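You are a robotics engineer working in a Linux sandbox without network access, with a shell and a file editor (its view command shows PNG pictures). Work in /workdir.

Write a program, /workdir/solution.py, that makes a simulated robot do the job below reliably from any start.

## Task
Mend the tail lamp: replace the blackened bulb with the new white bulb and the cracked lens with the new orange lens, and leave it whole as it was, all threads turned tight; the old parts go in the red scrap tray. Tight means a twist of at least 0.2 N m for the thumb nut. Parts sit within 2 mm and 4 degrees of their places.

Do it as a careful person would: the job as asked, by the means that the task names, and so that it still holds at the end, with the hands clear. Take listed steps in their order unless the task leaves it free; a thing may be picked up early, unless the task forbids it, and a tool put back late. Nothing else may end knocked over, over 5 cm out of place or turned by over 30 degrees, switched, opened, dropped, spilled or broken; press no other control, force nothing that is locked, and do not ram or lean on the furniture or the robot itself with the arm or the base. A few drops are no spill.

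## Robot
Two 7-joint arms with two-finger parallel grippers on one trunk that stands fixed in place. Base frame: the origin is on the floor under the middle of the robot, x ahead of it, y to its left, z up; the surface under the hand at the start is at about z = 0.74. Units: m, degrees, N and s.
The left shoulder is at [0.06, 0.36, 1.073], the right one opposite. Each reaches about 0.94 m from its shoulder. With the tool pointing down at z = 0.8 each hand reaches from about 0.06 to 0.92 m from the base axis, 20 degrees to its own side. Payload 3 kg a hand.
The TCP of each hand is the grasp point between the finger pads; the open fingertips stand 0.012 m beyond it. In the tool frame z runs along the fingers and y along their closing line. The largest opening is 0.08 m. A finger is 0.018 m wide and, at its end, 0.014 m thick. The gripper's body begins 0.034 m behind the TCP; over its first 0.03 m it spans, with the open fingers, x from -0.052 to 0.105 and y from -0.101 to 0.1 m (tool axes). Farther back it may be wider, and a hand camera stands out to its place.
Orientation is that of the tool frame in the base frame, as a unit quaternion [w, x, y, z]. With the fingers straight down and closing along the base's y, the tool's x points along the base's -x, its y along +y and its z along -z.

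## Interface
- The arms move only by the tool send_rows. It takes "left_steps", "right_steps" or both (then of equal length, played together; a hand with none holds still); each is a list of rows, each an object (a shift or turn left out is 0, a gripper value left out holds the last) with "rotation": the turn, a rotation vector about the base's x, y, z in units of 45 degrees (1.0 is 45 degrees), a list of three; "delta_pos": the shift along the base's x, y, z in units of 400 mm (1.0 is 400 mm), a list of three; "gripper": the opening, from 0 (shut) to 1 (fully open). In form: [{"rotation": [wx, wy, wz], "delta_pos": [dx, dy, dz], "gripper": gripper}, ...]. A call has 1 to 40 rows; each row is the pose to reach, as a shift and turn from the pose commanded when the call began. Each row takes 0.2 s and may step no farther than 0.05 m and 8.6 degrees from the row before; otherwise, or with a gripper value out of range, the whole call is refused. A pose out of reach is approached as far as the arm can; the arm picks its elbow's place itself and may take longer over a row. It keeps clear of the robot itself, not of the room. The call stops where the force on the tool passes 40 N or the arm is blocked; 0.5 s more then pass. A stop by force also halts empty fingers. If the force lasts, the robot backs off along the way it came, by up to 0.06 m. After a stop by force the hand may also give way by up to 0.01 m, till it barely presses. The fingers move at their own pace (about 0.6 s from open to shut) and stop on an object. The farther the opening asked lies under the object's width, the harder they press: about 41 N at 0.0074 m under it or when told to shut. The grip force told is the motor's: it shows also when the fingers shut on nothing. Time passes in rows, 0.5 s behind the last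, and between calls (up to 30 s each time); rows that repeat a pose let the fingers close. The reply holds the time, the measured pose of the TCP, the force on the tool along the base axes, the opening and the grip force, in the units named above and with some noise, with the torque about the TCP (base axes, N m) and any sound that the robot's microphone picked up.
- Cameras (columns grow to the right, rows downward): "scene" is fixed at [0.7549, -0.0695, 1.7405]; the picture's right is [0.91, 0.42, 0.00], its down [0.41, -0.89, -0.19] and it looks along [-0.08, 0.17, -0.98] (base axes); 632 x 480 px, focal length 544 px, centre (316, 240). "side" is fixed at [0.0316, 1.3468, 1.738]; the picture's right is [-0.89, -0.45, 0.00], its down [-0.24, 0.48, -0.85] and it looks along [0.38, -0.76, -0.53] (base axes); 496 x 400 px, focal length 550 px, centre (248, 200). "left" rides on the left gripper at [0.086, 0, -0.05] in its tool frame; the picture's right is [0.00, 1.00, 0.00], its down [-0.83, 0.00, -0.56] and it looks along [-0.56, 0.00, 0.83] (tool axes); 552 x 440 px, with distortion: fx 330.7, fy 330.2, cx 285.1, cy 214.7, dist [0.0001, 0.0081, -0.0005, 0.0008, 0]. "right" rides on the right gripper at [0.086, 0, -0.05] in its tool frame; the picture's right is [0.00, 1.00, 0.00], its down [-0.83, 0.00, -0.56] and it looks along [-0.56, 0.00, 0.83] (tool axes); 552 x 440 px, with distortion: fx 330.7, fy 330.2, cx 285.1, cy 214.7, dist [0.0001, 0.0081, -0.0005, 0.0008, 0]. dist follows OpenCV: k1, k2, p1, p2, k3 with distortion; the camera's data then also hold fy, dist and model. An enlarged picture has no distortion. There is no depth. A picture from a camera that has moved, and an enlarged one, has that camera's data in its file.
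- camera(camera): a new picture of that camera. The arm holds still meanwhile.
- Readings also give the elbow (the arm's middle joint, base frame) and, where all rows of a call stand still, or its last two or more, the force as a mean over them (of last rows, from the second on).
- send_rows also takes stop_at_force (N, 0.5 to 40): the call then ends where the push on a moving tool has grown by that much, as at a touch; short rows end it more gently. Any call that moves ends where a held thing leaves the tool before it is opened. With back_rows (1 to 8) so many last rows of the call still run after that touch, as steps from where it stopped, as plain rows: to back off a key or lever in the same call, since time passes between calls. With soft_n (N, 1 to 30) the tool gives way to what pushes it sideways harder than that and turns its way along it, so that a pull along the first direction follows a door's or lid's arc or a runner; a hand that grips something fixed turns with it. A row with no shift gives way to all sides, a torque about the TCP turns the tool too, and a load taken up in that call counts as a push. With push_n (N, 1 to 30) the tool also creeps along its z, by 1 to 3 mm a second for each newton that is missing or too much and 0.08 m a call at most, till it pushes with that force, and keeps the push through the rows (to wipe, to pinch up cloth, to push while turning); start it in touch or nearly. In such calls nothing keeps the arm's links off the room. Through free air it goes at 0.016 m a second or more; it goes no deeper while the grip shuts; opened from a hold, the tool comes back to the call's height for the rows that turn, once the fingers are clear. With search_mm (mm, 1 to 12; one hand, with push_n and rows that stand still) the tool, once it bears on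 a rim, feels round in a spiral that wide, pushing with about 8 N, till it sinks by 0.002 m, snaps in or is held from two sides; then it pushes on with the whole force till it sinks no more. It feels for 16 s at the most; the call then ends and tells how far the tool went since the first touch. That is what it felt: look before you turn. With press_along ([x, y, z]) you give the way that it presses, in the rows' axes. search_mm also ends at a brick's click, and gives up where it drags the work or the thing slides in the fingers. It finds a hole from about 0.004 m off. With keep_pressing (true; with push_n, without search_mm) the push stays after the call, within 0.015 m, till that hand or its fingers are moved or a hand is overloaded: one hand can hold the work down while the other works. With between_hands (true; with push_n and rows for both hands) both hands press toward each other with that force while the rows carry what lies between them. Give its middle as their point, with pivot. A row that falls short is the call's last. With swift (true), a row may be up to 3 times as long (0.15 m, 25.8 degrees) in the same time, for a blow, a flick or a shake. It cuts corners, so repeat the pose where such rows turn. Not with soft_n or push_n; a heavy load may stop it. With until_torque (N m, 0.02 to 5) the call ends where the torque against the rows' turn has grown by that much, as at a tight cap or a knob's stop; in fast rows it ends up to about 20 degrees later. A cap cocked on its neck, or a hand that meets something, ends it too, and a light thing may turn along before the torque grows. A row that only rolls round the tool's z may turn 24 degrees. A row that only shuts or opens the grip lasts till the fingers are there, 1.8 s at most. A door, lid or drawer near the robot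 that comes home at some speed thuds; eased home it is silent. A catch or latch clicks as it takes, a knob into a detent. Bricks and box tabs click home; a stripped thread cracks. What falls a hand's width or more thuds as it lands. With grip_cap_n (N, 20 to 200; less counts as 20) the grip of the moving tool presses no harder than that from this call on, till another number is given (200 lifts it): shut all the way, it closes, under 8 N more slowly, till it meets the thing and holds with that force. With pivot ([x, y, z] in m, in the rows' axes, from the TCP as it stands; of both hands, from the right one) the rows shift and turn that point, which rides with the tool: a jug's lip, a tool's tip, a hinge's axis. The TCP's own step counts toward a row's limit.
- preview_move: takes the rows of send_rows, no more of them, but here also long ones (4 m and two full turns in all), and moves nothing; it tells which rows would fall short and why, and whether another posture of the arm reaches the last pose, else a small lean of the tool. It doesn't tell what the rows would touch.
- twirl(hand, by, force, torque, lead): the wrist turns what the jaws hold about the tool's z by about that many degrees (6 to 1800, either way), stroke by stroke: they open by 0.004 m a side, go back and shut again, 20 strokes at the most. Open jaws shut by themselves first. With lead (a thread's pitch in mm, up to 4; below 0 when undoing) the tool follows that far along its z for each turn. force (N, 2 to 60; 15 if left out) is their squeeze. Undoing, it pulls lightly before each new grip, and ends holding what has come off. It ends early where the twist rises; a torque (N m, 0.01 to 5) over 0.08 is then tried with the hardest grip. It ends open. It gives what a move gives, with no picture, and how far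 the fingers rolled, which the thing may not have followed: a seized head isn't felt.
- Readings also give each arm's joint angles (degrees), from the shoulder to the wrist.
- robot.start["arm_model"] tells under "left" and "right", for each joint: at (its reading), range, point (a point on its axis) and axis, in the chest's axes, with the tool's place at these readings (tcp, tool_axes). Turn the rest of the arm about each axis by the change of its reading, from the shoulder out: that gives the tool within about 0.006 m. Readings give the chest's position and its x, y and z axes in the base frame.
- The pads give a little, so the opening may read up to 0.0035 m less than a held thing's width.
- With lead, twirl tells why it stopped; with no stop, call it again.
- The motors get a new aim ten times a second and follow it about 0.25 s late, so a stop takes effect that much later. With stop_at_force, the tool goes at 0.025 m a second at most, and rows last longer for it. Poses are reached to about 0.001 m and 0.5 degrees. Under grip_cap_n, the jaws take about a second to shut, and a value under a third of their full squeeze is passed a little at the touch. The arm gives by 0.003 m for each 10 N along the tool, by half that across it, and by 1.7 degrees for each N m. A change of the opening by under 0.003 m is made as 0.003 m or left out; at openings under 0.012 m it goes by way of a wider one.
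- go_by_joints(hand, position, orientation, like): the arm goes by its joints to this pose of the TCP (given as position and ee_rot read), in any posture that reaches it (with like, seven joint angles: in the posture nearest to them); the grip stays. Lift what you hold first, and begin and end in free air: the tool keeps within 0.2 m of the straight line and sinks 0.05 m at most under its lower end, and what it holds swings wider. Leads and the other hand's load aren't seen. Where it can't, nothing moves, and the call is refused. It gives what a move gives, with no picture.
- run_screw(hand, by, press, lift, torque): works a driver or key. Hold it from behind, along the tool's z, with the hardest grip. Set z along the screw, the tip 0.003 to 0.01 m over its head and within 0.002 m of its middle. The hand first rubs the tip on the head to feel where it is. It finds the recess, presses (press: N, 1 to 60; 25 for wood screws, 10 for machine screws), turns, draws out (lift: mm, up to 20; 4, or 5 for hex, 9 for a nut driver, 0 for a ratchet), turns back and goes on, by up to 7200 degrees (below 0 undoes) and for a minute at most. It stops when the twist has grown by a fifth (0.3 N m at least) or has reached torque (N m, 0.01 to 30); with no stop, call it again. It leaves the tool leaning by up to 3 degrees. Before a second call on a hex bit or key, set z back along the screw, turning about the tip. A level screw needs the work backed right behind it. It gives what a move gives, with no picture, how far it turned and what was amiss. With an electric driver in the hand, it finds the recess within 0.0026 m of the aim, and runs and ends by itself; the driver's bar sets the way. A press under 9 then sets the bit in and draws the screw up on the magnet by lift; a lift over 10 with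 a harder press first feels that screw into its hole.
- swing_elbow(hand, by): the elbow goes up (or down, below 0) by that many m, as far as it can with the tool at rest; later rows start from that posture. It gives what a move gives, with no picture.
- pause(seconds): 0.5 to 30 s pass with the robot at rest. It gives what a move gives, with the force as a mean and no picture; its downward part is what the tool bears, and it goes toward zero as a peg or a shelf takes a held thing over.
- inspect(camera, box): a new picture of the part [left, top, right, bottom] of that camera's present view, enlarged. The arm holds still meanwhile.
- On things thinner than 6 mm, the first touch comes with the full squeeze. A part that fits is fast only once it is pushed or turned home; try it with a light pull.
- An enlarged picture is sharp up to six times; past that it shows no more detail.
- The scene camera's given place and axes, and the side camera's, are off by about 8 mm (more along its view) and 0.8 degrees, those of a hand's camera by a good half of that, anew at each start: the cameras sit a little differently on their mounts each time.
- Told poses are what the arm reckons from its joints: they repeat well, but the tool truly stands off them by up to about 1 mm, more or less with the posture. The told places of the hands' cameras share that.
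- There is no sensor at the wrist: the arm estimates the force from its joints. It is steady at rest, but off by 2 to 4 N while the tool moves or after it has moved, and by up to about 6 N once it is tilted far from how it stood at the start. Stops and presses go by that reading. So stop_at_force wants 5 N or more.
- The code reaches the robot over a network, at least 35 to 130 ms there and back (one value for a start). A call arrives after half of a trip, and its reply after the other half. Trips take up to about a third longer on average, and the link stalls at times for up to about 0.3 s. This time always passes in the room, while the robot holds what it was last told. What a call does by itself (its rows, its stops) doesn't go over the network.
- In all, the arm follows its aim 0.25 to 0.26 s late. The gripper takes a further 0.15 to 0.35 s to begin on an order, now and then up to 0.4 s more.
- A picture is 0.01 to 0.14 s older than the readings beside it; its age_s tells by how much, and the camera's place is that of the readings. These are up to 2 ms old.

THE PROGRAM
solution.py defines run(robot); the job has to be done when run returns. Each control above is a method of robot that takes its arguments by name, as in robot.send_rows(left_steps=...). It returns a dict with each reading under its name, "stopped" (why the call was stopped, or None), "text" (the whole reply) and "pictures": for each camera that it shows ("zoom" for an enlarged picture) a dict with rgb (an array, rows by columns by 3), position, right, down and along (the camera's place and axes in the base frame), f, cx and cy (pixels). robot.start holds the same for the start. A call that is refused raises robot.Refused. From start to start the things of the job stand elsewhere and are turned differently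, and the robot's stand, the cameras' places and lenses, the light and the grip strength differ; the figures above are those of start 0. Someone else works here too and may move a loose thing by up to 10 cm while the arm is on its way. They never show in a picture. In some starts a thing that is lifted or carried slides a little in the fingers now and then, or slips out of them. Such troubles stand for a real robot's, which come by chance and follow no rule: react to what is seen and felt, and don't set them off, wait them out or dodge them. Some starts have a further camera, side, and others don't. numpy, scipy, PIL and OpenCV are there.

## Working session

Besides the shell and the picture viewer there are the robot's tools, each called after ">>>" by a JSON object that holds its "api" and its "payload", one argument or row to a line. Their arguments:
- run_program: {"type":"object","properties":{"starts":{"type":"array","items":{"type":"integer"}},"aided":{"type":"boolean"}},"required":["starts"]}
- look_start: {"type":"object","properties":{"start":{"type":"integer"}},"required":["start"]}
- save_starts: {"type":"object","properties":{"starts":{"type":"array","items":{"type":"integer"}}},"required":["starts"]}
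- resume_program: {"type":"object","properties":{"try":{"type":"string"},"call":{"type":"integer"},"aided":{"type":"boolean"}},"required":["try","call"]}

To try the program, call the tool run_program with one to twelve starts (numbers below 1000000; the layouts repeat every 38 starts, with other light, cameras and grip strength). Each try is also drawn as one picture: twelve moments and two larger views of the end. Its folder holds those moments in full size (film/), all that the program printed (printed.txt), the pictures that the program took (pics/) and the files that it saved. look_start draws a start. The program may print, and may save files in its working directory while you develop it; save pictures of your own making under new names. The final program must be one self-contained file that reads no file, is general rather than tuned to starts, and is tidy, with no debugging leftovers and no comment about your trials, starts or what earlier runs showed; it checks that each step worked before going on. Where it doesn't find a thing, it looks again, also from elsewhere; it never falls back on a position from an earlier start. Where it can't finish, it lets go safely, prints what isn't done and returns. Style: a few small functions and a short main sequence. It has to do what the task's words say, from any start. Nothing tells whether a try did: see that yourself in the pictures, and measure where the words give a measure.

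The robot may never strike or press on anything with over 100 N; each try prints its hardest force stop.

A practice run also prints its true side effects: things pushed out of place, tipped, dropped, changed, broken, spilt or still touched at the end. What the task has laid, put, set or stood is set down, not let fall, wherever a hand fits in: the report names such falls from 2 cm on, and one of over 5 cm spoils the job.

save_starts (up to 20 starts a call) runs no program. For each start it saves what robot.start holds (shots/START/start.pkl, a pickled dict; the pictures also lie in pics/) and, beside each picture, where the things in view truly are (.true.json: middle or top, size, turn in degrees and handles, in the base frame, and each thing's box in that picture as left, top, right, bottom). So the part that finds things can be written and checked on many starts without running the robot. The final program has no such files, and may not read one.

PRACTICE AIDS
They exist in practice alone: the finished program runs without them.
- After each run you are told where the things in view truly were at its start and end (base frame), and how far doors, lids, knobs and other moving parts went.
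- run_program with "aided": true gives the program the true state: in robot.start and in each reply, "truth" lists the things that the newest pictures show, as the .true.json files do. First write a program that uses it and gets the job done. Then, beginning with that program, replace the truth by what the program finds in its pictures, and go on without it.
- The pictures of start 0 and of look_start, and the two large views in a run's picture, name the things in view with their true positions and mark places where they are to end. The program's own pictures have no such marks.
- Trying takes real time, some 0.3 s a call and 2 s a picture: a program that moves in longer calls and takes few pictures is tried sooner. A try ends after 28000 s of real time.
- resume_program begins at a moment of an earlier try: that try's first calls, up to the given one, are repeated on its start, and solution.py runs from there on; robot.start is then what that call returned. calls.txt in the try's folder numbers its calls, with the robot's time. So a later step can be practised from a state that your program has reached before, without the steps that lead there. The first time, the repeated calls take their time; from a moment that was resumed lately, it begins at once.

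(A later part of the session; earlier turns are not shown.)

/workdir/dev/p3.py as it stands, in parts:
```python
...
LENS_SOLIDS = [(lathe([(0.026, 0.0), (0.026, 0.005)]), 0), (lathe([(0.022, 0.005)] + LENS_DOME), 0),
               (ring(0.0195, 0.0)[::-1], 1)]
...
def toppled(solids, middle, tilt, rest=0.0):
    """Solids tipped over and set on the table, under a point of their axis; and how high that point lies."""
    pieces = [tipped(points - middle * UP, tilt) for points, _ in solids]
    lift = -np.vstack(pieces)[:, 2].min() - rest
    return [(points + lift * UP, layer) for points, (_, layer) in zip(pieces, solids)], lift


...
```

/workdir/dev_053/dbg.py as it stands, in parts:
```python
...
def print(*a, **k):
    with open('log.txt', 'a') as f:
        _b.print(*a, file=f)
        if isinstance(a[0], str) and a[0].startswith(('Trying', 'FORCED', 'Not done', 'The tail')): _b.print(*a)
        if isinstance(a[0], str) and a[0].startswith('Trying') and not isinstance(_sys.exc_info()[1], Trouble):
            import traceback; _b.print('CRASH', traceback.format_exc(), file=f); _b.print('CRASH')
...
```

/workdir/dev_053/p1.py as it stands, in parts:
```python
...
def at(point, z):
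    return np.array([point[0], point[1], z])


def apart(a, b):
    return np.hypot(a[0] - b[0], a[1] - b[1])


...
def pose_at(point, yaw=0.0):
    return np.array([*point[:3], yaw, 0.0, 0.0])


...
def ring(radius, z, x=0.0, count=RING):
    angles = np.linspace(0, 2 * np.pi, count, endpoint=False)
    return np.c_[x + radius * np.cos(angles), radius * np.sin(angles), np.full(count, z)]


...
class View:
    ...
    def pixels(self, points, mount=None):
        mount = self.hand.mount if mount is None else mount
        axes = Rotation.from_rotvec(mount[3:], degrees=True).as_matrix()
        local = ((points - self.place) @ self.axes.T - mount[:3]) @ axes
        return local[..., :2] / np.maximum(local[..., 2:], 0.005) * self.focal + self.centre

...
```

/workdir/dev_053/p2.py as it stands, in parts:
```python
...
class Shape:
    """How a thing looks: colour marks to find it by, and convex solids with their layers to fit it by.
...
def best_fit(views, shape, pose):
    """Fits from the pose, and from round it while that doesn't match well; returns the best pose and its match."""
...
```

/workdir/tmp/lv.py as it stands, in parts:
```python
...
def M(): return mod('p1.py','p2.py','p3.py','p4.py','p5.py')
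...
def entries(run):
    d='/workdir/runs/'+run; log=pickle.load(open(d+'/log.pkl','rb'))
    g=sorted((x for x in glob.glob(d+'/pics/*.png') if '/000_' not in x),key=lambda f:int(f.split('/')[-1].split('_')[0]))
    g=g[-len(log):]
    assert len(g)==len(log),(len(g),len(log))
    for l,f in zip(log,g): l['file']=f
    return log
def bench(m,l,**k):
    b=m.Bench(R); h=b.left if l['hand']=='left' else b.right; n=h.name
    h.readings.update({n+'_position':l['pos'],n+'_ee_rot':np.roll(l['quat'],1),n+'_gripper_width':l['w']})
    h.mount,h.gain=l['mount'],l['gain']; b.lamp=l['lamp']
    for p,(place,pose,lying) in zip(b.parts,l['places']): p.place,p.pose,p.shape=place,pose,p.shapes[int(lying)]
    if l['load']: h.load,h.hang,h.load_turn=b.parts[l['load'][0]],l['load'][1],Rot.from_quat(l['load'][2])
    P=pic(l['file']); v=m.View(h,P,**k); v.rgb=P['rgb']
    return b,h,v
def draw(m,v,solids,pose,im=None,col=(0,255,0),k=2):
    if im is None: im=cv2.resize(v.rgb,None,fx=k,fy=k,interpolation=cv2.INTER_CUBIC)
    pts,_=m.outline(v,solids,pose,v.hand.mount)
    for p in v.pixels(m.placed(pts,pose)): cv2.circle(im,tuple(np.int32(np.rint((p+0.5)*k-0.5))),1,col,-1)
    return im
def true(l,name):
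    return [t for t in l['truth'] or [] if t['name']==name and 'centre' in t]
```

```bash
cd /workdir && cat > tmp/t_lens2.py <<'E'
import sys,re,time,glob; sys.path.insert(0,'tmp')
from lv import *
m=M()
cases=[]
for s in ('3002','3005','3011','3014','3023'):
    for l in entries('056_start'+s):
        for name,k in (('cracked lens',3),('orange lens',4)):
            for t in true(l,name):
                if t['tilt'] in (98,99,100,180) and 0.755<t['centre'][2]<0.766 and l['load'] is None and m.apart(l['pos'],t['centre'])<0.1 and l['pos'][2]<0.97 and l['places'][k][0]!='tray':
                    b,h,v=bench(m,l); cases.append((s,l['n'],name,t,v,b.parts[k]))
print(len(cases))
base=m.LENS_SOLIDS[:2]
variants={'none':[], 'r195':[(m.ring(0.0195,0)[::-1],1)],'r19':[(m.ring(0.019,0)[::-1],1)],'r20':[(m.ring(0.02,0)[::-1],1)],'r185':[(m.ring(0.0185,0)[::-1],1)]}
ims=[]
for s,n,name,t,v,part in cases:
    row=[]
    for vn,extra in variants.items():
        tilt=180 if t['tilt']==180 else 99
        sh=m.Shape(part.shape.round_marks,m.toppled(base+extra,0.021,tilt)[0],period=360*(tilt!=180),tilt=tilt)
        pose,mt=m.best_fit([v],sh,m.pose_at(m.at(t['centre'],m.TABLE))); row.append('%.2f'%mt)
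        if vn=='r195':
            im=draw(m,v,sh.solids,pose,k=2); c=np.int32(v.pixels(pose[:3]+0.02*m.UP)*2)
            im=np.pad(im,((600,600),(600,600),(0,0))); ims.append(im[c[1]+440:c[1]+760,c[0]+440:c[0]+760])
    print(s,n,name,t['tilt'],round(v.tcp[2],2),row)
ims=[i for i in ims if i.shape==(320,320,3)][:24]
while len(ims)%6: ims.append(ims[0]*0)
cv2.imwrite('tmp/s.png',np.vstack([np.hstack(ims[k:k+6]) for k in range(0,len(ims),6)])[...,::-1])
E
python3 tmp/t_lens2.py
```

```text
106
3002 164 cracked lens 180 0.9 ['1.00', '0.89', '0.99', '0.56', '0.93']
3002 170 cracked lens 180 0.95 ['1.00', '0.99', '1.00', '0.69', '1.00']
3002 178 cracked lens 180 0.81 ['0.83', '0.78', '0.91', '0.56', '0.64']
3002 180 cracked lens 180 0.95 ['1.00', '1.00', '1.00', '0.74', '1.00']
3002 182 cracked lens 180 0.82 ['0.98', '0.72', '0.99', '0.53', '0.69']
3002 184 cracked lens 180 0.95 ['1.00', '1.00', '1.00', '0.71', '1.00']
3002 186 cracked lens 180 0.82 ['0.92', '0.78', '0.96', '0.55', '0.58']
3002 188 cracked lens 180 0.95 ['1.00', '0.99', '1.00', '0.71', '1.00']
3002 190 cracked lens 180 0.95 ['1.00', '1.00', '1.00', '0.71', '1.00']
3002 208 cracked lens 180 0.82 ['0.70', '0.76', '0.90', '0.46', '0.48']
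3002 210 cracked lens 180 0.95 ['1.00', '1.00', '1.00', '0.81', '1.00']
3002 212 cracked lens 180 0.82 ['0.95', '0.84', '0.95', '0.60', '0.68']
3002 214 cracked lens 180 0.95 ['1.00', '1.00', '1.00', '0.75', '1.00']
3002 216 cracked lens 180 0.82 ['0.90', '0.77', '0.94', '0.48', '0.54']
3002 218 cracked lens 180 0.95 ['1.00', '1.00', '1.00', '0.79', '1.00']
3002 280 cracked lens 180 0.82 ['0.84', '0.75', '0.93', '0.48', '0.53']
3002 282 cracked lens 180 0.95 ['1.00', '1.00', '1.00', '0.76', '1.00']
3002 284 cracked lens 180 0.81 ['0.81', '0.73', '0.93', '0.46', '0.49']
3002 286 cracked lens 180 0.95 ['1.00', '1.00', '1.00', '0.79', '1.00']
3002 288 cracked lens 180 0.82 ['0.92', '0.81', '0.95', '0.54', '0.62']
3002 290 cracked lens 180 0.95 ['1.00', '0.99', '1.00', '0.78', '1.00']
3002 700 orange lens 180 0.94 ['1.00', '0.94', '0.98', '0.58', '1.00']
3002 706 orange lens 180 0.9 ['0.95', '0.84', '0.96', '0.52', '0.84']
3002 708 orange lens 180 0.95 ['1.00', '0.96', '1.00', '0.50', '0.93']
3002 742 orange lens 180 0.9 ['0.95', '0.82', '0.97', '0.59', '0.81']
3002 744 orange lens 180 0.95 ['1.00', '0.90', '1.00', '0.50', '0.93']
3002 767 orange lens 180 0.9 ['0.95', '0.80', '0.96', '0.56', '0.82']
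3002 769 orange lens 180 0.95 ['1.00', '0.97', '1.00', '0.52', '0.91']
3002 792 orange lens 180 0.9 ['0.95', '0.87', '0.97', '0.59', '0.80']
3002 794 orange lens 180 0.95 ['1.00', '0.92', '1.00', '0.51', '0.96']
3002 817 orange lens 180 0.9 ['0.93', '0.81', '0.97', '0.53', '0.87']
3002 819 orange lens 180 0.95 ['1.00', '0.90', '1.00', '0.50', '0.97']
3002 847 orange lens 180 0.9 ['0.95', '0.83', '0.96', '0.53', '0.82']
3002 849 orange lens 180 0.95 ['1.00', '0.92', '1.00', '0.50', '0.93']
3002 883 orange lens 180 0.9 ['0.95', '0.81', '0.97', '0.56', '0.79']
3002 885 orange lens 180 0.95 ['1.00', '0.92', '0.99', '0.49', '0.91']
3005 189 cracked lens 180 0.94 ['1.00', '0.89', '1.00', '0.62', '1.00']
3005 195 cracked lens 180 0.9 ['1.00', '0.93', '1.00', '0.59', '0.94']
3005 206 cracked lens 180 0.81 ['0.93', '0.82', '0.95', '0.56', '0.73']
3005 208 cracked lens 180 0.95 ['1.00', '0.98', '1.00', '0.70', '1.00']
3005 210 cracked lens 180 0.81 ['0.77', '0.80', '0.88', '0.51', '0.53']
3005 212 cracked lens 180 0.95 ['1.00', '1.00', '1.00', '0.71', '1.00']
3005 214 cracked lens 180 0.82 ['0.93', '0.82', '0.96', '0.52', '0.74']
3005 216 cracked lens 180 0.95 ['1.00', '0.99', '1.00', '0.72', '1.00']
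3005 229 cracked lens 180 0.94 ['0.97', '0.90', '0.99', '0.54', '0.99']
3005 235 cracked lens 180 0.9 ['0.98', '0.98', '0.99', '0.61', '0.97']
3005 238 cracked lens 180 0.9 ['0.81', '0.89', '0.88', '0.62', '0.88']
3005 245 cracked lens 180 0.95 ['0.96', '0.96', '0.97', '0.70', '0.97']
3005 247 cracked lens 180 0.95 ['1.00', '0.99', '1.00', '0.62', '1.00']
3005 263 cracked lens 180 0.95 ['0.96', '0.98', '0.98', '0.71', '0.98']
3005 267 cracked lens 180 0.82 ['0.94', '0.77', '0.96', '0.55', '0.85']
3005 269 cracked lens 180 0.95 ['0.98', '0.93', '0.99', '0.67', '0.98']
3005 271 cracked lens 180 0.82 ['0.88', '0.80', '0.95', '0.54', '0.77']
3005 273 cracked lens 180 0.95 ['0.96', '0.98', '0.99', '0.73', '0.98']
3005 275 cracked lens 180 0.83 ['0.89', '0.77', '0.95', '0.58', '0.80']
3005 289 cracked lens 180 0.95 ['0.96', '0.99', '0.99', '0.77', '0.95']
3005 362 orange lens 99 0.82 ['0.91', '0.91', '0.91', '0.91', '0.91']
3005 390 orange lens 180 0.94 ['0.95', '0.97', '0.97', '0.68', '0.95']
3005 394 orange lens 180 0.9 ['0.99', '0.92', '0.97', '0.67', '0.92']
3005 402 orange lens 180 0.82 ['0.84', '0.86', '0.94', '0.56', '0.62']
3005 404 orange lens 180 0.95 ['0.98', '0.98', '0.99', '0.75', '0.99']
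3005 407 orange lens 180 0.81 ['0.86', '0.83', '0.93', '0.54', '0.68']
3005 422 orange lens 99 0.82 ['0.91', '0.89', '0.95', '0.73', '0.86']
3005 424 orange lens 99 0.81 ['0.91', '0.84', '0.92', '0.63', '0.79']
3005 440 orange lens 99 0.82 ['0.91', '0.91', '0.91', '0.91', '0.91']
3011 143 cracked lens 180 0.94 ['1.00', '0.99', '1.00', '0.66', '1.00']
3011 149 cracked lens 180 0.9 ['0.99', '0.95', '0.99', '0.57', '0.95']
3011 155 cracked lens 180 0.95 ['1.00', '1.00', '1.00', '0.73', '1.00']
3011 163 cracked lens 180 0.82 ['0.92', '0.91', '0.95', '0.61', '0.69']
3011 180 cracked lens 99 0.81 ['0.91', '0.81', '0.87', '0.62', '0.68']
3011 182 cracked lens 99 0.82 ['0.92', '0.83', '0.86', '0.63', '0.67']
3011 194 cracked lens 180 0.94 ['1.00', '1.00', '1.00', '0.74', '1.00']
3011 200 cracked lens 180 0.9 ['1.00', '0.96', '1.00', '0.57', '0.93']
3011 202 cracked lens 180 0.9 ['0.97', '0.98', '0.98', '0.78', '0.97']
3011 204 cracked lens 180 0.95 ['0.96', '0.98', '0.98', '0.75', '0.99']
3011 214 cracked lens 180 0.82 ['0.92', '0.90', '0.96', '0.58', '0.73']
3011 232 cracked lens 99 0.81 ['0.89', '0.77', '0.82', '0.62', '0.65']
3011 234 cracked lens 99 0.82 ['0.89', '0.76', '0.83', '0.62', '0.68']
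3011 316 orange lens 99 0.82 ['0.85', '0.81', '0.81', '0.81', '0.80']
3011 359 orange lens 180 0.95 ['1.00', '1.00', '1.00', '0.75', '1.00']
3011 363 orange lens 180 0.82 ['0.94', '0.65', '0.95', '0.54', '0.87']
3011 376 orange lens 180 0.82 ['0.73', '0.74', '0.90', '0.52', '0.70']
3011 378 orange lens 180 0.95 ['0.94', '0.95', '0.96', '0.73', '0.96']
3011 380 orange lens 180 0.82 ['0.79', '0.78', '0.90', '0.55', '0.64']
3011 395 orange lens 99 0.82 ['0.92', '0.91', '0.95', '0.65', '0.78']
3011 397 orange lens 99 0.82 ['0.85', '0.86', '0.94', '0.60', '0.70']
3011 413 orange lens 99 0.82 ['0.89', '0.89', '0.89', '0.89', '0.89']
3011 415 orange lens 99 0.81 ['0.86', '0.86', '0.86', '0.86', '0.86']
3023 221 cracked lens 180 0.94 ['1.00', '1.00', '1.00', '0.70', '1.00']
3023 228 cracked lens 180 0.9 ['0.99', '0.93', '0.97', '0.55', '0.97']
3023 235 cracked lens 180 0.95 ['1.00', '0.99', '0.99', '0.84', '0.99']
3023 239 cracked lens 180 0.82 ['0.95', '0.96', '0.97', '0.59', '0.78']
3023 241 cracked lens 180 0.95 ['1.00', '1.00', '1.00', '0.82', '1.00']
3023 243 cracked lens 180 0.82 ['0.93', '0.94', '0.96', '0.64', '0.73']
3023 245 cracked lens 180 0.95 ['1.00', '1.00', '1.00', '0.88', '1.00']
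3023 247 cracked lens 180 0.83 ['0.97', '0.96', '0.98', '0.59', '0.81']
3023 262 cracked lens 180 0.95 ['0.93', '0.99', '0.97', '0.93', '0.94']
3023 280 orange lens 180 0.94 ['0.98', '0.93', '0.99', '0.67', '0.99']
3023 286 orange lens 180 0.9 ['1.00', '0.81', '1.00', '0.61', '0.87']
3023 290 orange lens 180 0.95 ['0.98', '1.00', '0.99', '0.71', '0.96']
3023 296 orange lens 180 0.82 ['0.87', '0.74', '0.92', '0.53', '0.76']
3023 310 orange lens 99 0.82 ['0.90', '0.90', '0.90', '0.90', '0.90']
3023 312 orange lens 99 0.82 ['0.90', '0.90', '0.90', '0.90', '0.90']
3023 349 orange lens 99 0.82 ['0.91', '0.92', '0.95', '0.85', '0.94']
3023 364 orange lens 99 0.82 ['0.90', '0.90', '0.90', '0.90', '0.90']
3023 366 orange lens 99 0.82 ['0.93', '0.93', '0.93', '0.93', '0.93']
```

View /workdir/tmp/s.png

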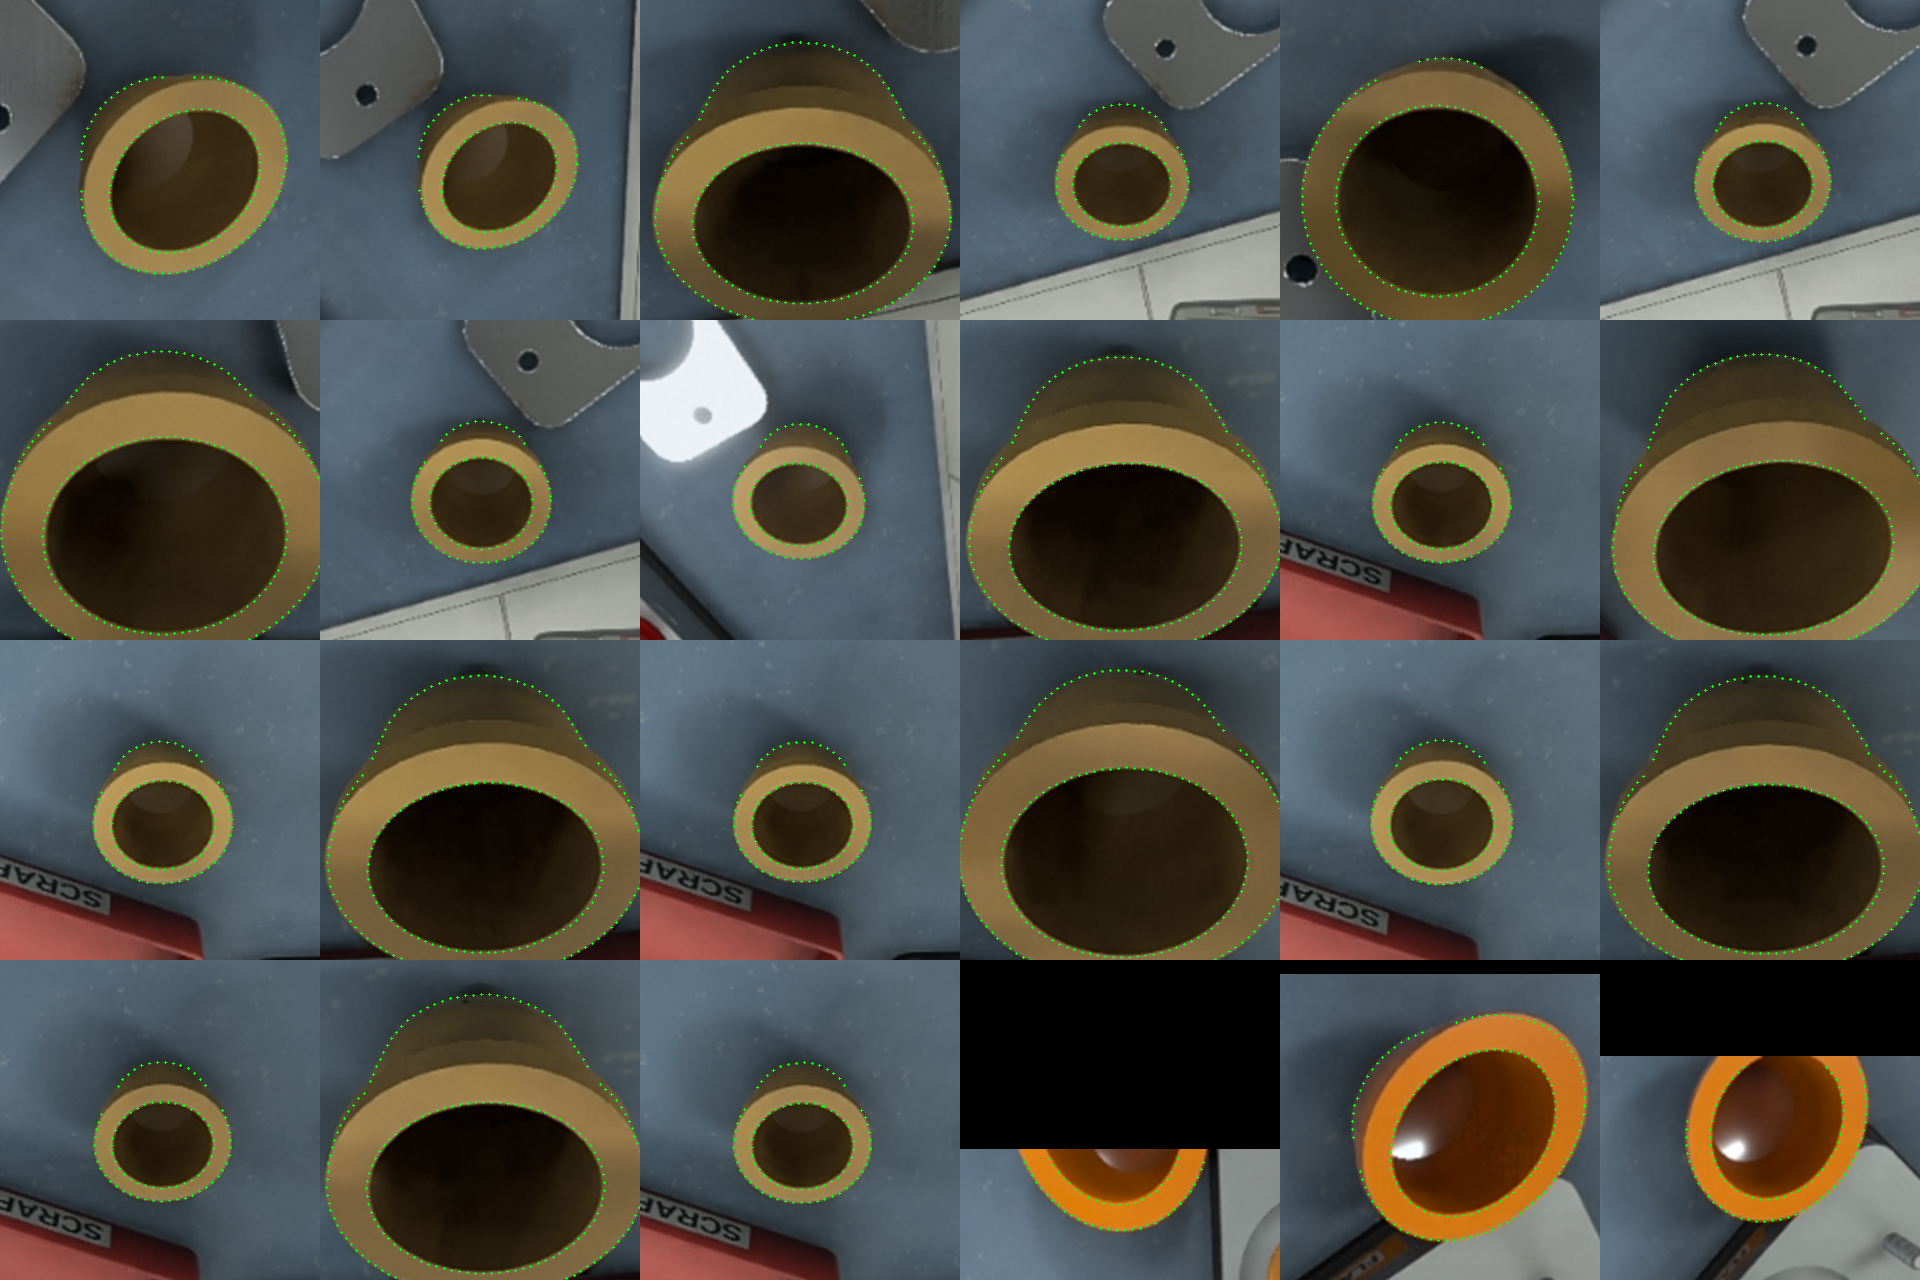

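```bash
cd /workdir && cat mk.sh && cat dev/p3.py
```

```text
#!/bin/sh
cd /workdir; cat dev/p1.py dev/p2.py dev/p3.py dev/p4.py dev/p5.py $* > solution.py && python3 -c "import ast;ast.parse(open('solution.py').read())" && wc -l solution.py


# ---------------------------------------------------------------- the things

STUD, SOCKET, FINGERTIP = 0.106, -0.062, 0.012
LENSES = (0.0, -SOCKET, SOCKET)
FACE, BEZEL_TOP, LENS_SEAT, LENS_TOP, TRAY_FLOOR = 0.028, 0.038, 0.022, 0.062, 0.004
LAMP_FOOT = frame(0.256, 0.072, 0.0)
LENS_DOME = [(0.0219, 0.024), (0.0206, 0.032), (0.017, 0.037), (0.010, 0.040)]
LENS_SOLIDS = [(lathe([(0.026, 0.0), (0.026, 0.005)]), 0), (lathe([(0.022, 0.005)] + LENS_DOME), 0),
               (ring(0.0195, 0.0)[::-1], 1)]
GLOBE = lathe([(0.0128 * np.cos(a), 0.001 + 0.0128 * np.sin(a)) for a in np.linspace(-1.4, 1.4, 15)])
BULB_SOLIDS = [(np.vstack([GLOBE, ring(0.0075, -0.0125)]), 0),
               (lathe([(0.002, -0.031), (0.0075, -0.029), (0.0075, -0.0125)]), 0)]
NUT_HEAD = lathe([(0.0126, 0.0055), (0.0126, 0.0145), (0.012, 0.0153)])
NUT_SOLIDS = [(NUT_HEAD, 0), (lathe([(0.0067, 0.0), (0.0067, 0.0055)]), 0),
              (ring(0.0123, 0.0151), 1), (ring(0.0028, 0.0151), 2),
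              (ring(0.0126, 0.0055)[::-1], 1), (ring(0.0067, 0.0)[::-1], 2), (ring(0.0028, 0.0)[::-1], 3)]


def tipped(points, tilt):
    return turn(0, [0, -tilt, 0]).apply(points)


def toppled(solids, middle, tilt, rest=0.0):
    """Solids tipped over and set on the table, under a point of their axis; and how high that point lies."""
    pieces = [tipped(points - middle * UP, tilt) for points, _ in solids]
    lift = -np.vstack(pieces)[:, 2].min() - rest
    return [(points + lift * UP, layer) for points, (_, layer) in zip(pieces, solids)], lift


def lens_shapes(colour):
    """Upright, on its side and upside down."""
    marks = [(colour, disc(0.015, 0.022)), ("cool", ring(0.04, 0.02)), ("table", ring(0.04, 0.008))]
    return [Shape(marks, toppled(LENS_SOLIDS, 0.021, tilt)[0], period=360 * bool(tilt % 180), tilt=tilt)
            for tilt in (0, 97, 180)]


def bulb_shapes(colour, sure):
    """Standing, and lying with its base toward its yaw; the origin is the middle of the globe."""
    globe = [(colour, disc(0.009, 0.0)), ("table", ring(0.02, 0.0))]
    base = [("warm", tipped(grid([0.0], [-0.004, 0.0, 0.004], [-0.028, -0.024, -0.02]), 80))]
    lying = [(tipped(points, 80), 0) for points, _ in BULB_SOLIDS]
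    return [Shape(globe, BULB_SOLIDS, least=0.3, sure=sure, rest=0.031),
            Shape(globe, lying, base, 360, least=0.25, sure=sure, rest=0.013, tilt=80)]


def nut_shape(tilt):
    """Upright, tipped on its rim, on edge or upside down; the origin lies under the middle of its head."""
    rest = 0.003 * bool(tilt)
    solids, lift = toppled(NUT_SOLIDS, 0.0104, tilt, rest)
    marks = [("brass", disc(0.006 if tilt == 90 else 0.0095, lift)), ("table", ring(0.021, 0.008))]
    return Shape(marks, solids, period=360 * bool(tilt % 180), least=0.55, rest=rest, tilt=tilt)


NUTS = [nut_shape(tilt) for tilt in (0, 43, 90, 180)]
BEZEL = Shape([("thing", ring(0.026, 0.01)), ("table", disc(0.012, 0.01))],
              [(slab(0.24, 0.057, 0.012, 0.0102), 0)] + [(ring(0.023, 0.0102, x), 1) for x in LENSES],
              [("thing", grid([-0.114, -0.094, -0.031, 0.031, 0.094, 0.114], [-0.018, 0.018], [0.01])),
               ("table", np.vstack([disc(0.012, 0.01, SOCKET), disc(0.012, 0.01, -SOCKET)]))],
              180, least=0.25, sure=0.75)
FALLEN_BEZEL = Shape([BEZEL.round_marks[0], ("table", ring(0.045, 0.01))], BEZEL.solids,
                     [BEZEL.turning_marks[0], ("table", np.vstack([disc(0.012, 0.01, x) for x in LENSES]))],
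                     180, least=0.08)
TRAY = Shape([("red", ring(0.048, 0.015))],
             [(np.vstack([slab(0.16, 0.12, 0.008, 0.03), slab(0.156, 0.116, 0.008, 0.002)]), 0)],
             [("red", frame(0.145, 0.105, 0.026)), ("not red", frame(0.185, 0.145, 0.02))], 180, least=0.3)
LAMP = Shape([("red", disc(0.014, 0.052)), ("not red", ring(0.04, 0.04))], [],
             [("pale", disc(0.014, 0.052, -SOCKET)), ("thing", frame(0.23, 0.05, FACE)),
              ("table", frame(0.3, 0.12, 0.015))], 360, least=0.25)


@dataclass(eq=False)
class Part:
    """A loose thing: its shapes, how wide and how high it is gripped, its seat in the lamp, and where it is.

    Its place is "lamp" (in its seat), "astray" (loose on the lamp), "table", "tray", "hand" or "lost"."""
    name: str
    shapes: list
    width: float = 0.0
    grip: float = 0.0
    seat: tuple = (0.0, 0.0, 0.0)
    place: str = "table"
    pose: np.ndarray = None
    twin: "Part" = None
    shape: Shape = field(init=False)

    def __post_init__(self):
        self.shape = self.shapes[0]

    @property
    def lying(self):
        return self.shape.tilt > 0

    def outline(self):
        return placed(self.shape.points, self.pose)

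    def lose(self, near):
        self.place, self.pose = "lost", pose_at(at(near, TABLE), self.pose[3])


def measure(views, part, near=None, radius=0.13):
    """Looks for the part on the table, and notes its pose if it is there."""
    best, pose, shape = 0.0, None, None
    taken = part.twin.pose if part.twin and part.twin.place == "table" else None
    for candidate in part.shapes:
        rough = find(views, candidate, near, radius, taken=taken)
        if rough is not None:
            fine, matched = best_fit(views, candidate, rough)
            if matched > max(best + 0.03, candidate.sure):
                best, pose, shape = matched, fine, candidate
    if pose is None:
        return False
    if shape.period == 180 and part.pose is not None:
        pose[3] = either_way(pose[3], part.pose[3])
    part.pose, part.shape, part.place = pose, shape, "table"
    return True


# ---------------------------------------------------------------- moving

class Hand:
    """One arm: its readings, its camera, what it holds, the yaws at which it has just failed, and its moves."""

    def __init__(self, robot, name, readings):
        self.robot, self.name, self.readings = robot, name, readings
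        self.side = 1 if name == "left" else -1
        self.shoulder = np.array([0.06, 0.36 * self.side, 1.073])
        self.rest = np.array([0.4, 0.42 * self.side, 1.04])
        self.other, self.gain, self.mount, self.heard, self.missed = None, None, np.zeros(6), "", []
        self.load = self.hang = self.load_turn = self.load_stance = self.load_width = None

    @property
    def pos(self):
        return np.array(self.readings[f"{self.name}_position"])

    @property
    def rot(self):
        return Rotation.from_quat(np.roll(self.readings[f"{self.name}_ee_rot"], -1))

    @property
    def opening(self):
        return self.readings[f"{self.name}_gripper_width"]

    @property
    def push(self):
        return self.readings[f"{self.name}_force"][2]

    @property
    def askew(self):
        return abs(self.readings[f"{self.name}_joint angles"][2])

    @property
    def stance(self):
        yaw, pitch, _ = (self.rot * attitude(0).inv()).as_euler("ZYX", degrees=True)
        return self.unwound(self.pos, yaw), -pitch

    def bearing(self, points):
        return heading((points[..., :2] - self.shoulder[:2]).T)

    def twist(self, points, yaw):
        """How far this yaw lies from the middle of the wrist's range."""
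        return wrap(yaw - self.bearing(points) + 45 * self.side)

    def unwound(self, point, yaw):
        return self.bearing(point) - 45 * self.side + self.twist(point, yaw)

    def along(self, pose):
        """The easier of the two yaws along a long thing."""
        return pose[3] + 180 * (abs(self.twist(pose, pose[3])) > 110)

    def strain(self, points, yaw, lean=0.0):
        """Zero well within the arm's reach and the wrist's turn, one at their ends, and fast growing beyond."""
        along = attitude(yaw, lean).apply(UP)
        flange = points - 0.207 * along - self.shoulder
        deep = flange @ along
        stretch = np.hypot(deep, np.sqrt((flange ** 2).sum(-1) - deep ** 2) - 0.088)
        return np.maximum(0, np.maximum((stretch - 0.66) / 0.052, (abs(self.twist(points, yaw)) - 125) / 28)) ** 4

    def within_reach(self, point, radius=0.75):
        centre = at(self.shoulder, point[2])
        return centre + (point - centre) * min(1.0, radius / apart(point, centre))

    def load_solids(self, grown=1.12):
        if self.load is None:
            return []
        return [self.load_turn.apply(points) * grown + self.hang for points, _ in self.load.shape.solids]

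    def over_spot(self, rot):
        """Where the TCP stands, from the spot on which the load touches down."""
        if self.load is None:
            return np.zeros(3)
        return -at(rot.apply(self.hang), rot.apply(np.vstack([self.hang, *self.load_solids(1.0)]))[:, 2].min())

    def picture(self):
        return self.robot.camera(camera=self.name)["pictures"][self.name]

    def send(self, rows, **options):
        """Plays rows of (shift, turn, opening); a stop that wasn't asked for, or a lost load, is trouble."""
        steps = [{"delta_pos": (np.array(shift) / 0.4).tolist(), "rotation": (np.array(spin) / 45).tolist(),
                  **({} if opening is None else {"gripper": float(np.clip(opening / 0.08, 0, 1))})}
                 for shift, spin, opening in rows]
        try:
            reply = self.robot.send_rows(**{f"{self.name}_steps": steps}, **options)
        except self.robot.Refused as refusal:
            raise Trouble(f"a move was refused: {refusal}")
        self.readings.update(reply)
        self.heard += str(reply.get("heard") or "")
        if self.load and ("left the tool" in (reply["stopped"] or "") or self.opening < self.load_width - 0.008):
            lost, self.load = self.load, None
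            lost.lose(self.pos)
            with suppress(Trouble):
                self.grip(self.load_width + 0.016)
            raise Trouble(f"the {lost.name} slipped out of the fingers")
        if reply["stopped"] and not {"stop_at_force", "until_torque", "push_n"} & set(options):
            raise Trouble(f"the {self.name} hand was stopped: {reply['stopped']}")
        return reply

    def way(self, point, yaw, lean, step):
        return subdivided(np.array([[*self.pos, *self.stance], [*point, self.unwound(point, yaw), lean]]), step)

    def follow(self, way, opening=None, **options):
        """Goes along a way; tells whether it was stopped by a touch."""
        point, rot = self.pos, self.rot
        for first in range(1, len(way), 22):
            poses = [(row[:3], attitude(*row[3:])) for row in way[first:first + 22]]
            rows = [(p - point, (r * rot.inv()).as_rotvec(degrees=True), opening) for p, r in poses]
            if self.send(rows, **options)["stopped"]:
                return True
            point, rot = poses[-1]
        return False

    def go(self, point, yaw, lean=0.0, step=0.04, **options):
        return self.follow(self.way(point, yaw, lean, step), **options)

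    def stands_at(self, point, yaw, lean):
        askance = np.degrees((attitude(yaw, lean) * self.rot.inv()).magnitude())
        return np.linalg.norm(point - self.pos) < 0.006 and askance < 2

    def settle(self, point, yaw, lean=0.0):
        for _ in range(3):
            if np.linalg.norm(point - self.pos) > 0.0004 or abs(wrap(yaw - self.stance[0])) > 0.4:
                self.go(point, yaw, lean)

    def shift(self, by, step=0.03, hold=0, spin=np.zeros(3), **options):
        count = int(max(np.linalg.norm(by) / step, np.linalg.norm(spin) / 6)) + 1
        parts = np.minimum(np.arange(1, count + hold + 1) / count, 1)
        return self.send([(by * part, spin * part, None) for part in parts], **options)

    def touch_down(self, depth):
        """Goes down slowly till it meets something."""
        self.shift(-depth * UP, 0.002, stop_at_force=5)

    def feel_for(self, level, margin, beyond=0.008):
        """Feels down for a level, anew if it is stopped too high; returns how far over the level it ends."""
        for _ in range(2):
            if self.pos[2] > level + margin:
                self.touch_down(self.pos[2] - level + beyond)
        return self.pos[2] - level

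    def wriggle(self, yaw):
        """Bears lightly on what it touches and feels round in circles, to and fro, outward and in again."""
        circles = [0.004 * np.sin(np.pi * k / 88) * unit(45 * abs(k % 16 - 8)) - 0.003 * UP for k in range(89)]
        self.follow(np.array([[*(self.pos + offset), yaw, 0.0] for offset in circles]))

    def press(self, force, step):
        """Bears down step by step till it pushes so much harder, or something snaps; returns the push gained."""
        before = self.push
        for _ in range(14):
            if self.push < before + force and "snap" not in self.heard:
                self.shift(-step * UP, hold=1)
        return self.push - before

    def grip(self, opening, **options):
        return self.send([(np.zeros(3), np.zeros(3), opening)], **options)

    def clasp(self, name, width, squeeze, spare=0.003):
        self.grip(0.0, grip_cap_n=squeeze)
        if not -0.003 < self.opening - width < spare:
            raise Trouble(f"the fingers didn't close on the {name}")

    def take(self, part, stance, squeeze=28, spare=0.003):
        try:
            self.clasp(part.name, part.width, squeeze, spare)
        except Trouble:
            part.lose(part.pose)
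            raise
        self.carry(part, stance, part.width)
        self.hang[1] = 0.0

    def carry(self, part, stance, width):
        self.load, self.load_stance, self.load_width, part.place = part, stance, width, "hand"
        self.hang, self.load_turn = self.rot.inv().apply(part.pose[:3] - self.pos), self.rot.inv() * turn(part.pose[3])

    def lifts_freely(self, *heights):
        """Goes up by stages; tells whether nothing held it back or hung on."""
        level, before = self.pos[2], self.push
        for height in heights:
            self.shift(height * UP, 0.004, hold=2)
            if self.pos[2] < level + 0.003 or self.push < before - 4:
                return False
        return True

    def check_hold(self, picture):
        """Measures how the load hangs in the fingers; returns how far it is turned from the tool's yaw."""
        part, thought = self.load, pose_at(self.pos + self.rot.apply(self.hang), self.stance[0])
        view, slack = View(self, picture, see_load=True), [0.002, 0.002, 0.004, bool(part.shape.period), 2, 2]
        pose, _, matched = fit([view], part.shape.solids, thought, slack, reaches=(24, 16, 12, 8, 5, 3, 2, 2))
        if matched < part.shape.sure - 0.3:
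            raise Trouble(f"the {part.name} isn't held by its middle")
        if matched < 0.45:
            return 0.0
        self.hang = self.rot.inv().apply(placed(-part.shape.rest * UP, pose) + part.shape.rest * UP - self.pos)
        if thought[2] - pose[2] > 0.003 or np.hypot(*pose[4:]) > 4:
            raise Trouble(f"the {part.name} has slid in the fingers")
        return pose[3] - thought[3]

    def let_go(self, by=0.016):
        self.load = None
        self.grip(min(0.08, self.opening + by))

    def back_off(self, by=0.045):
        unroll = (attitude(*self.stance) * self.rot.inv()).as_rotvec(degrees=True)
        self.shift(by * (0.6 * UP - 0.4 * self.rot.apply(UP)), spin=unroll)

    def retire(self):
        """Goes to its place of rest, and there brings an elbow that has strayed upright again."""
        if apart(self.pos, self.rest) > 0.05:
            homeward = self.pos + 0.06 * (self.rest - self.pos) / apart(self.rest, self.pos)
            self.go(at(homeward, max(self.pos[2], 0.95)), *self.stance)
            self.go(self.rest, 0.0, opening=0.08)
        if self.askew > 15:
            with suppress(self.robot.Refused):
                self.readings.update(self.robot.go_by_joints(hand=self.name, position=self.rest.tolist(),
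                                                             orientation=[0, 0, 1, 0], like=[0, -35, 0, 156, 0, 58, 0]))


def hand_points(opening):
    """Points on the fingers, the gripper's body, its camera and the wrist, in the tool frame."""
    across = np.linspace(-0.101, 0.101, 15)
    return np.vstack([grid([-0.009, 0.009], np.outer([1, -1], [opening / 2, opening / 2 + 0.014]).ravel(), [FINGERTIP]),
                      grid([-0.034, -0.017, 0, 0.017, 0.034], across, [-0.034]),
                      grid([-0.052, 0.052], across, [-0.064]),
                      grid([0.068, 0.086, 0.105], [-0.02, 0, 0.02], [-0.034]),
                      ring(0.06, -0.12), ring(0.075, -0.2)])


# ---------------------------------------------------------------- the table

class Room:
    """Which cells of the table have been seen bare."""
    CELL, CORNER, SIZE = 0.005, np.array([0.15, -0.65]), (210, 300)

    def __init__(self):
        xs, ys = (corner + self.CELL * np.arange(size) for corner, size in zip(self.CORNER, self.SIZE))
        self.cells = grid(xs, ys, [TABLE]).reshape(*self.SIZE, 3)
        self.bare = np.zeros(self.SIZE, bool)

    def index(self, points):
        cells = np.rint((points[..., :2] - self.CORNER) / self.CELL).astype(int)
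        return tuple(np.moveaxis(np.clip(cells, 0, np.array(self.SIZE) - 1), -1, 0))

    def note(self, views, afresh=False):
        bare = self.bare & (not afresh)
        for view in views:
            seen = view.colours["table"][view.index(view.pixels(self.cells))]
            bare |= ndimage.binary_closing(ndimage.binary_opening(seen))
        patches, count = ndimage.label(bare)
        if count:
            self.bare = patches == np.bincount(patches[bare]).argmax()

    @property
    def inland(self):
        """How far each cell lies behind the table's near edge."""
        return self.cells[..., 0] - (np.percentile(self.cells[self.bare][:, 0], 1) if self.bare.any() else np.inf)

    def leaflet(self, known):
        """Heights of the leaflet: a wide covered area behind the table's near edge, which slopes back."""
        covered_area = ~self.bare & ~known & (self.inland > 0.2)
        wide = ndimage.distance_transform_edt(covered_area) * self.CELL > 0.085
        area = covered_area & (ndimage.distance_transform_edt(~wide) * self.CELL < 0.125)
        return np.minimum(2.1 * self.CELL * np.cumsum(area, 0), 0.27) * area

    def under(self, points, margin=0.0):
        """The cells under the convex outline of these points."""
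        mask = np.zeros(self.SIZE, np.uint8)
        cv2.fillConvexPoly(mask, cv2.convexHull(np.int32(np.c_[self.index(points)[::-1]])), 1)
        return ndimage.distance_transform_edt(mask == 0) * self.CELL <= margin

    def depths(self, heights, points):
        """How deep each point lies in what stands on the table; below zero over it."""
        return heights[self.index(points)] + TABLE - points[..., 2]

    def overlap(self, heights, points):
        return np.maximum(self.depths(heights, points) - 0.001, 0).sum(-1)
```

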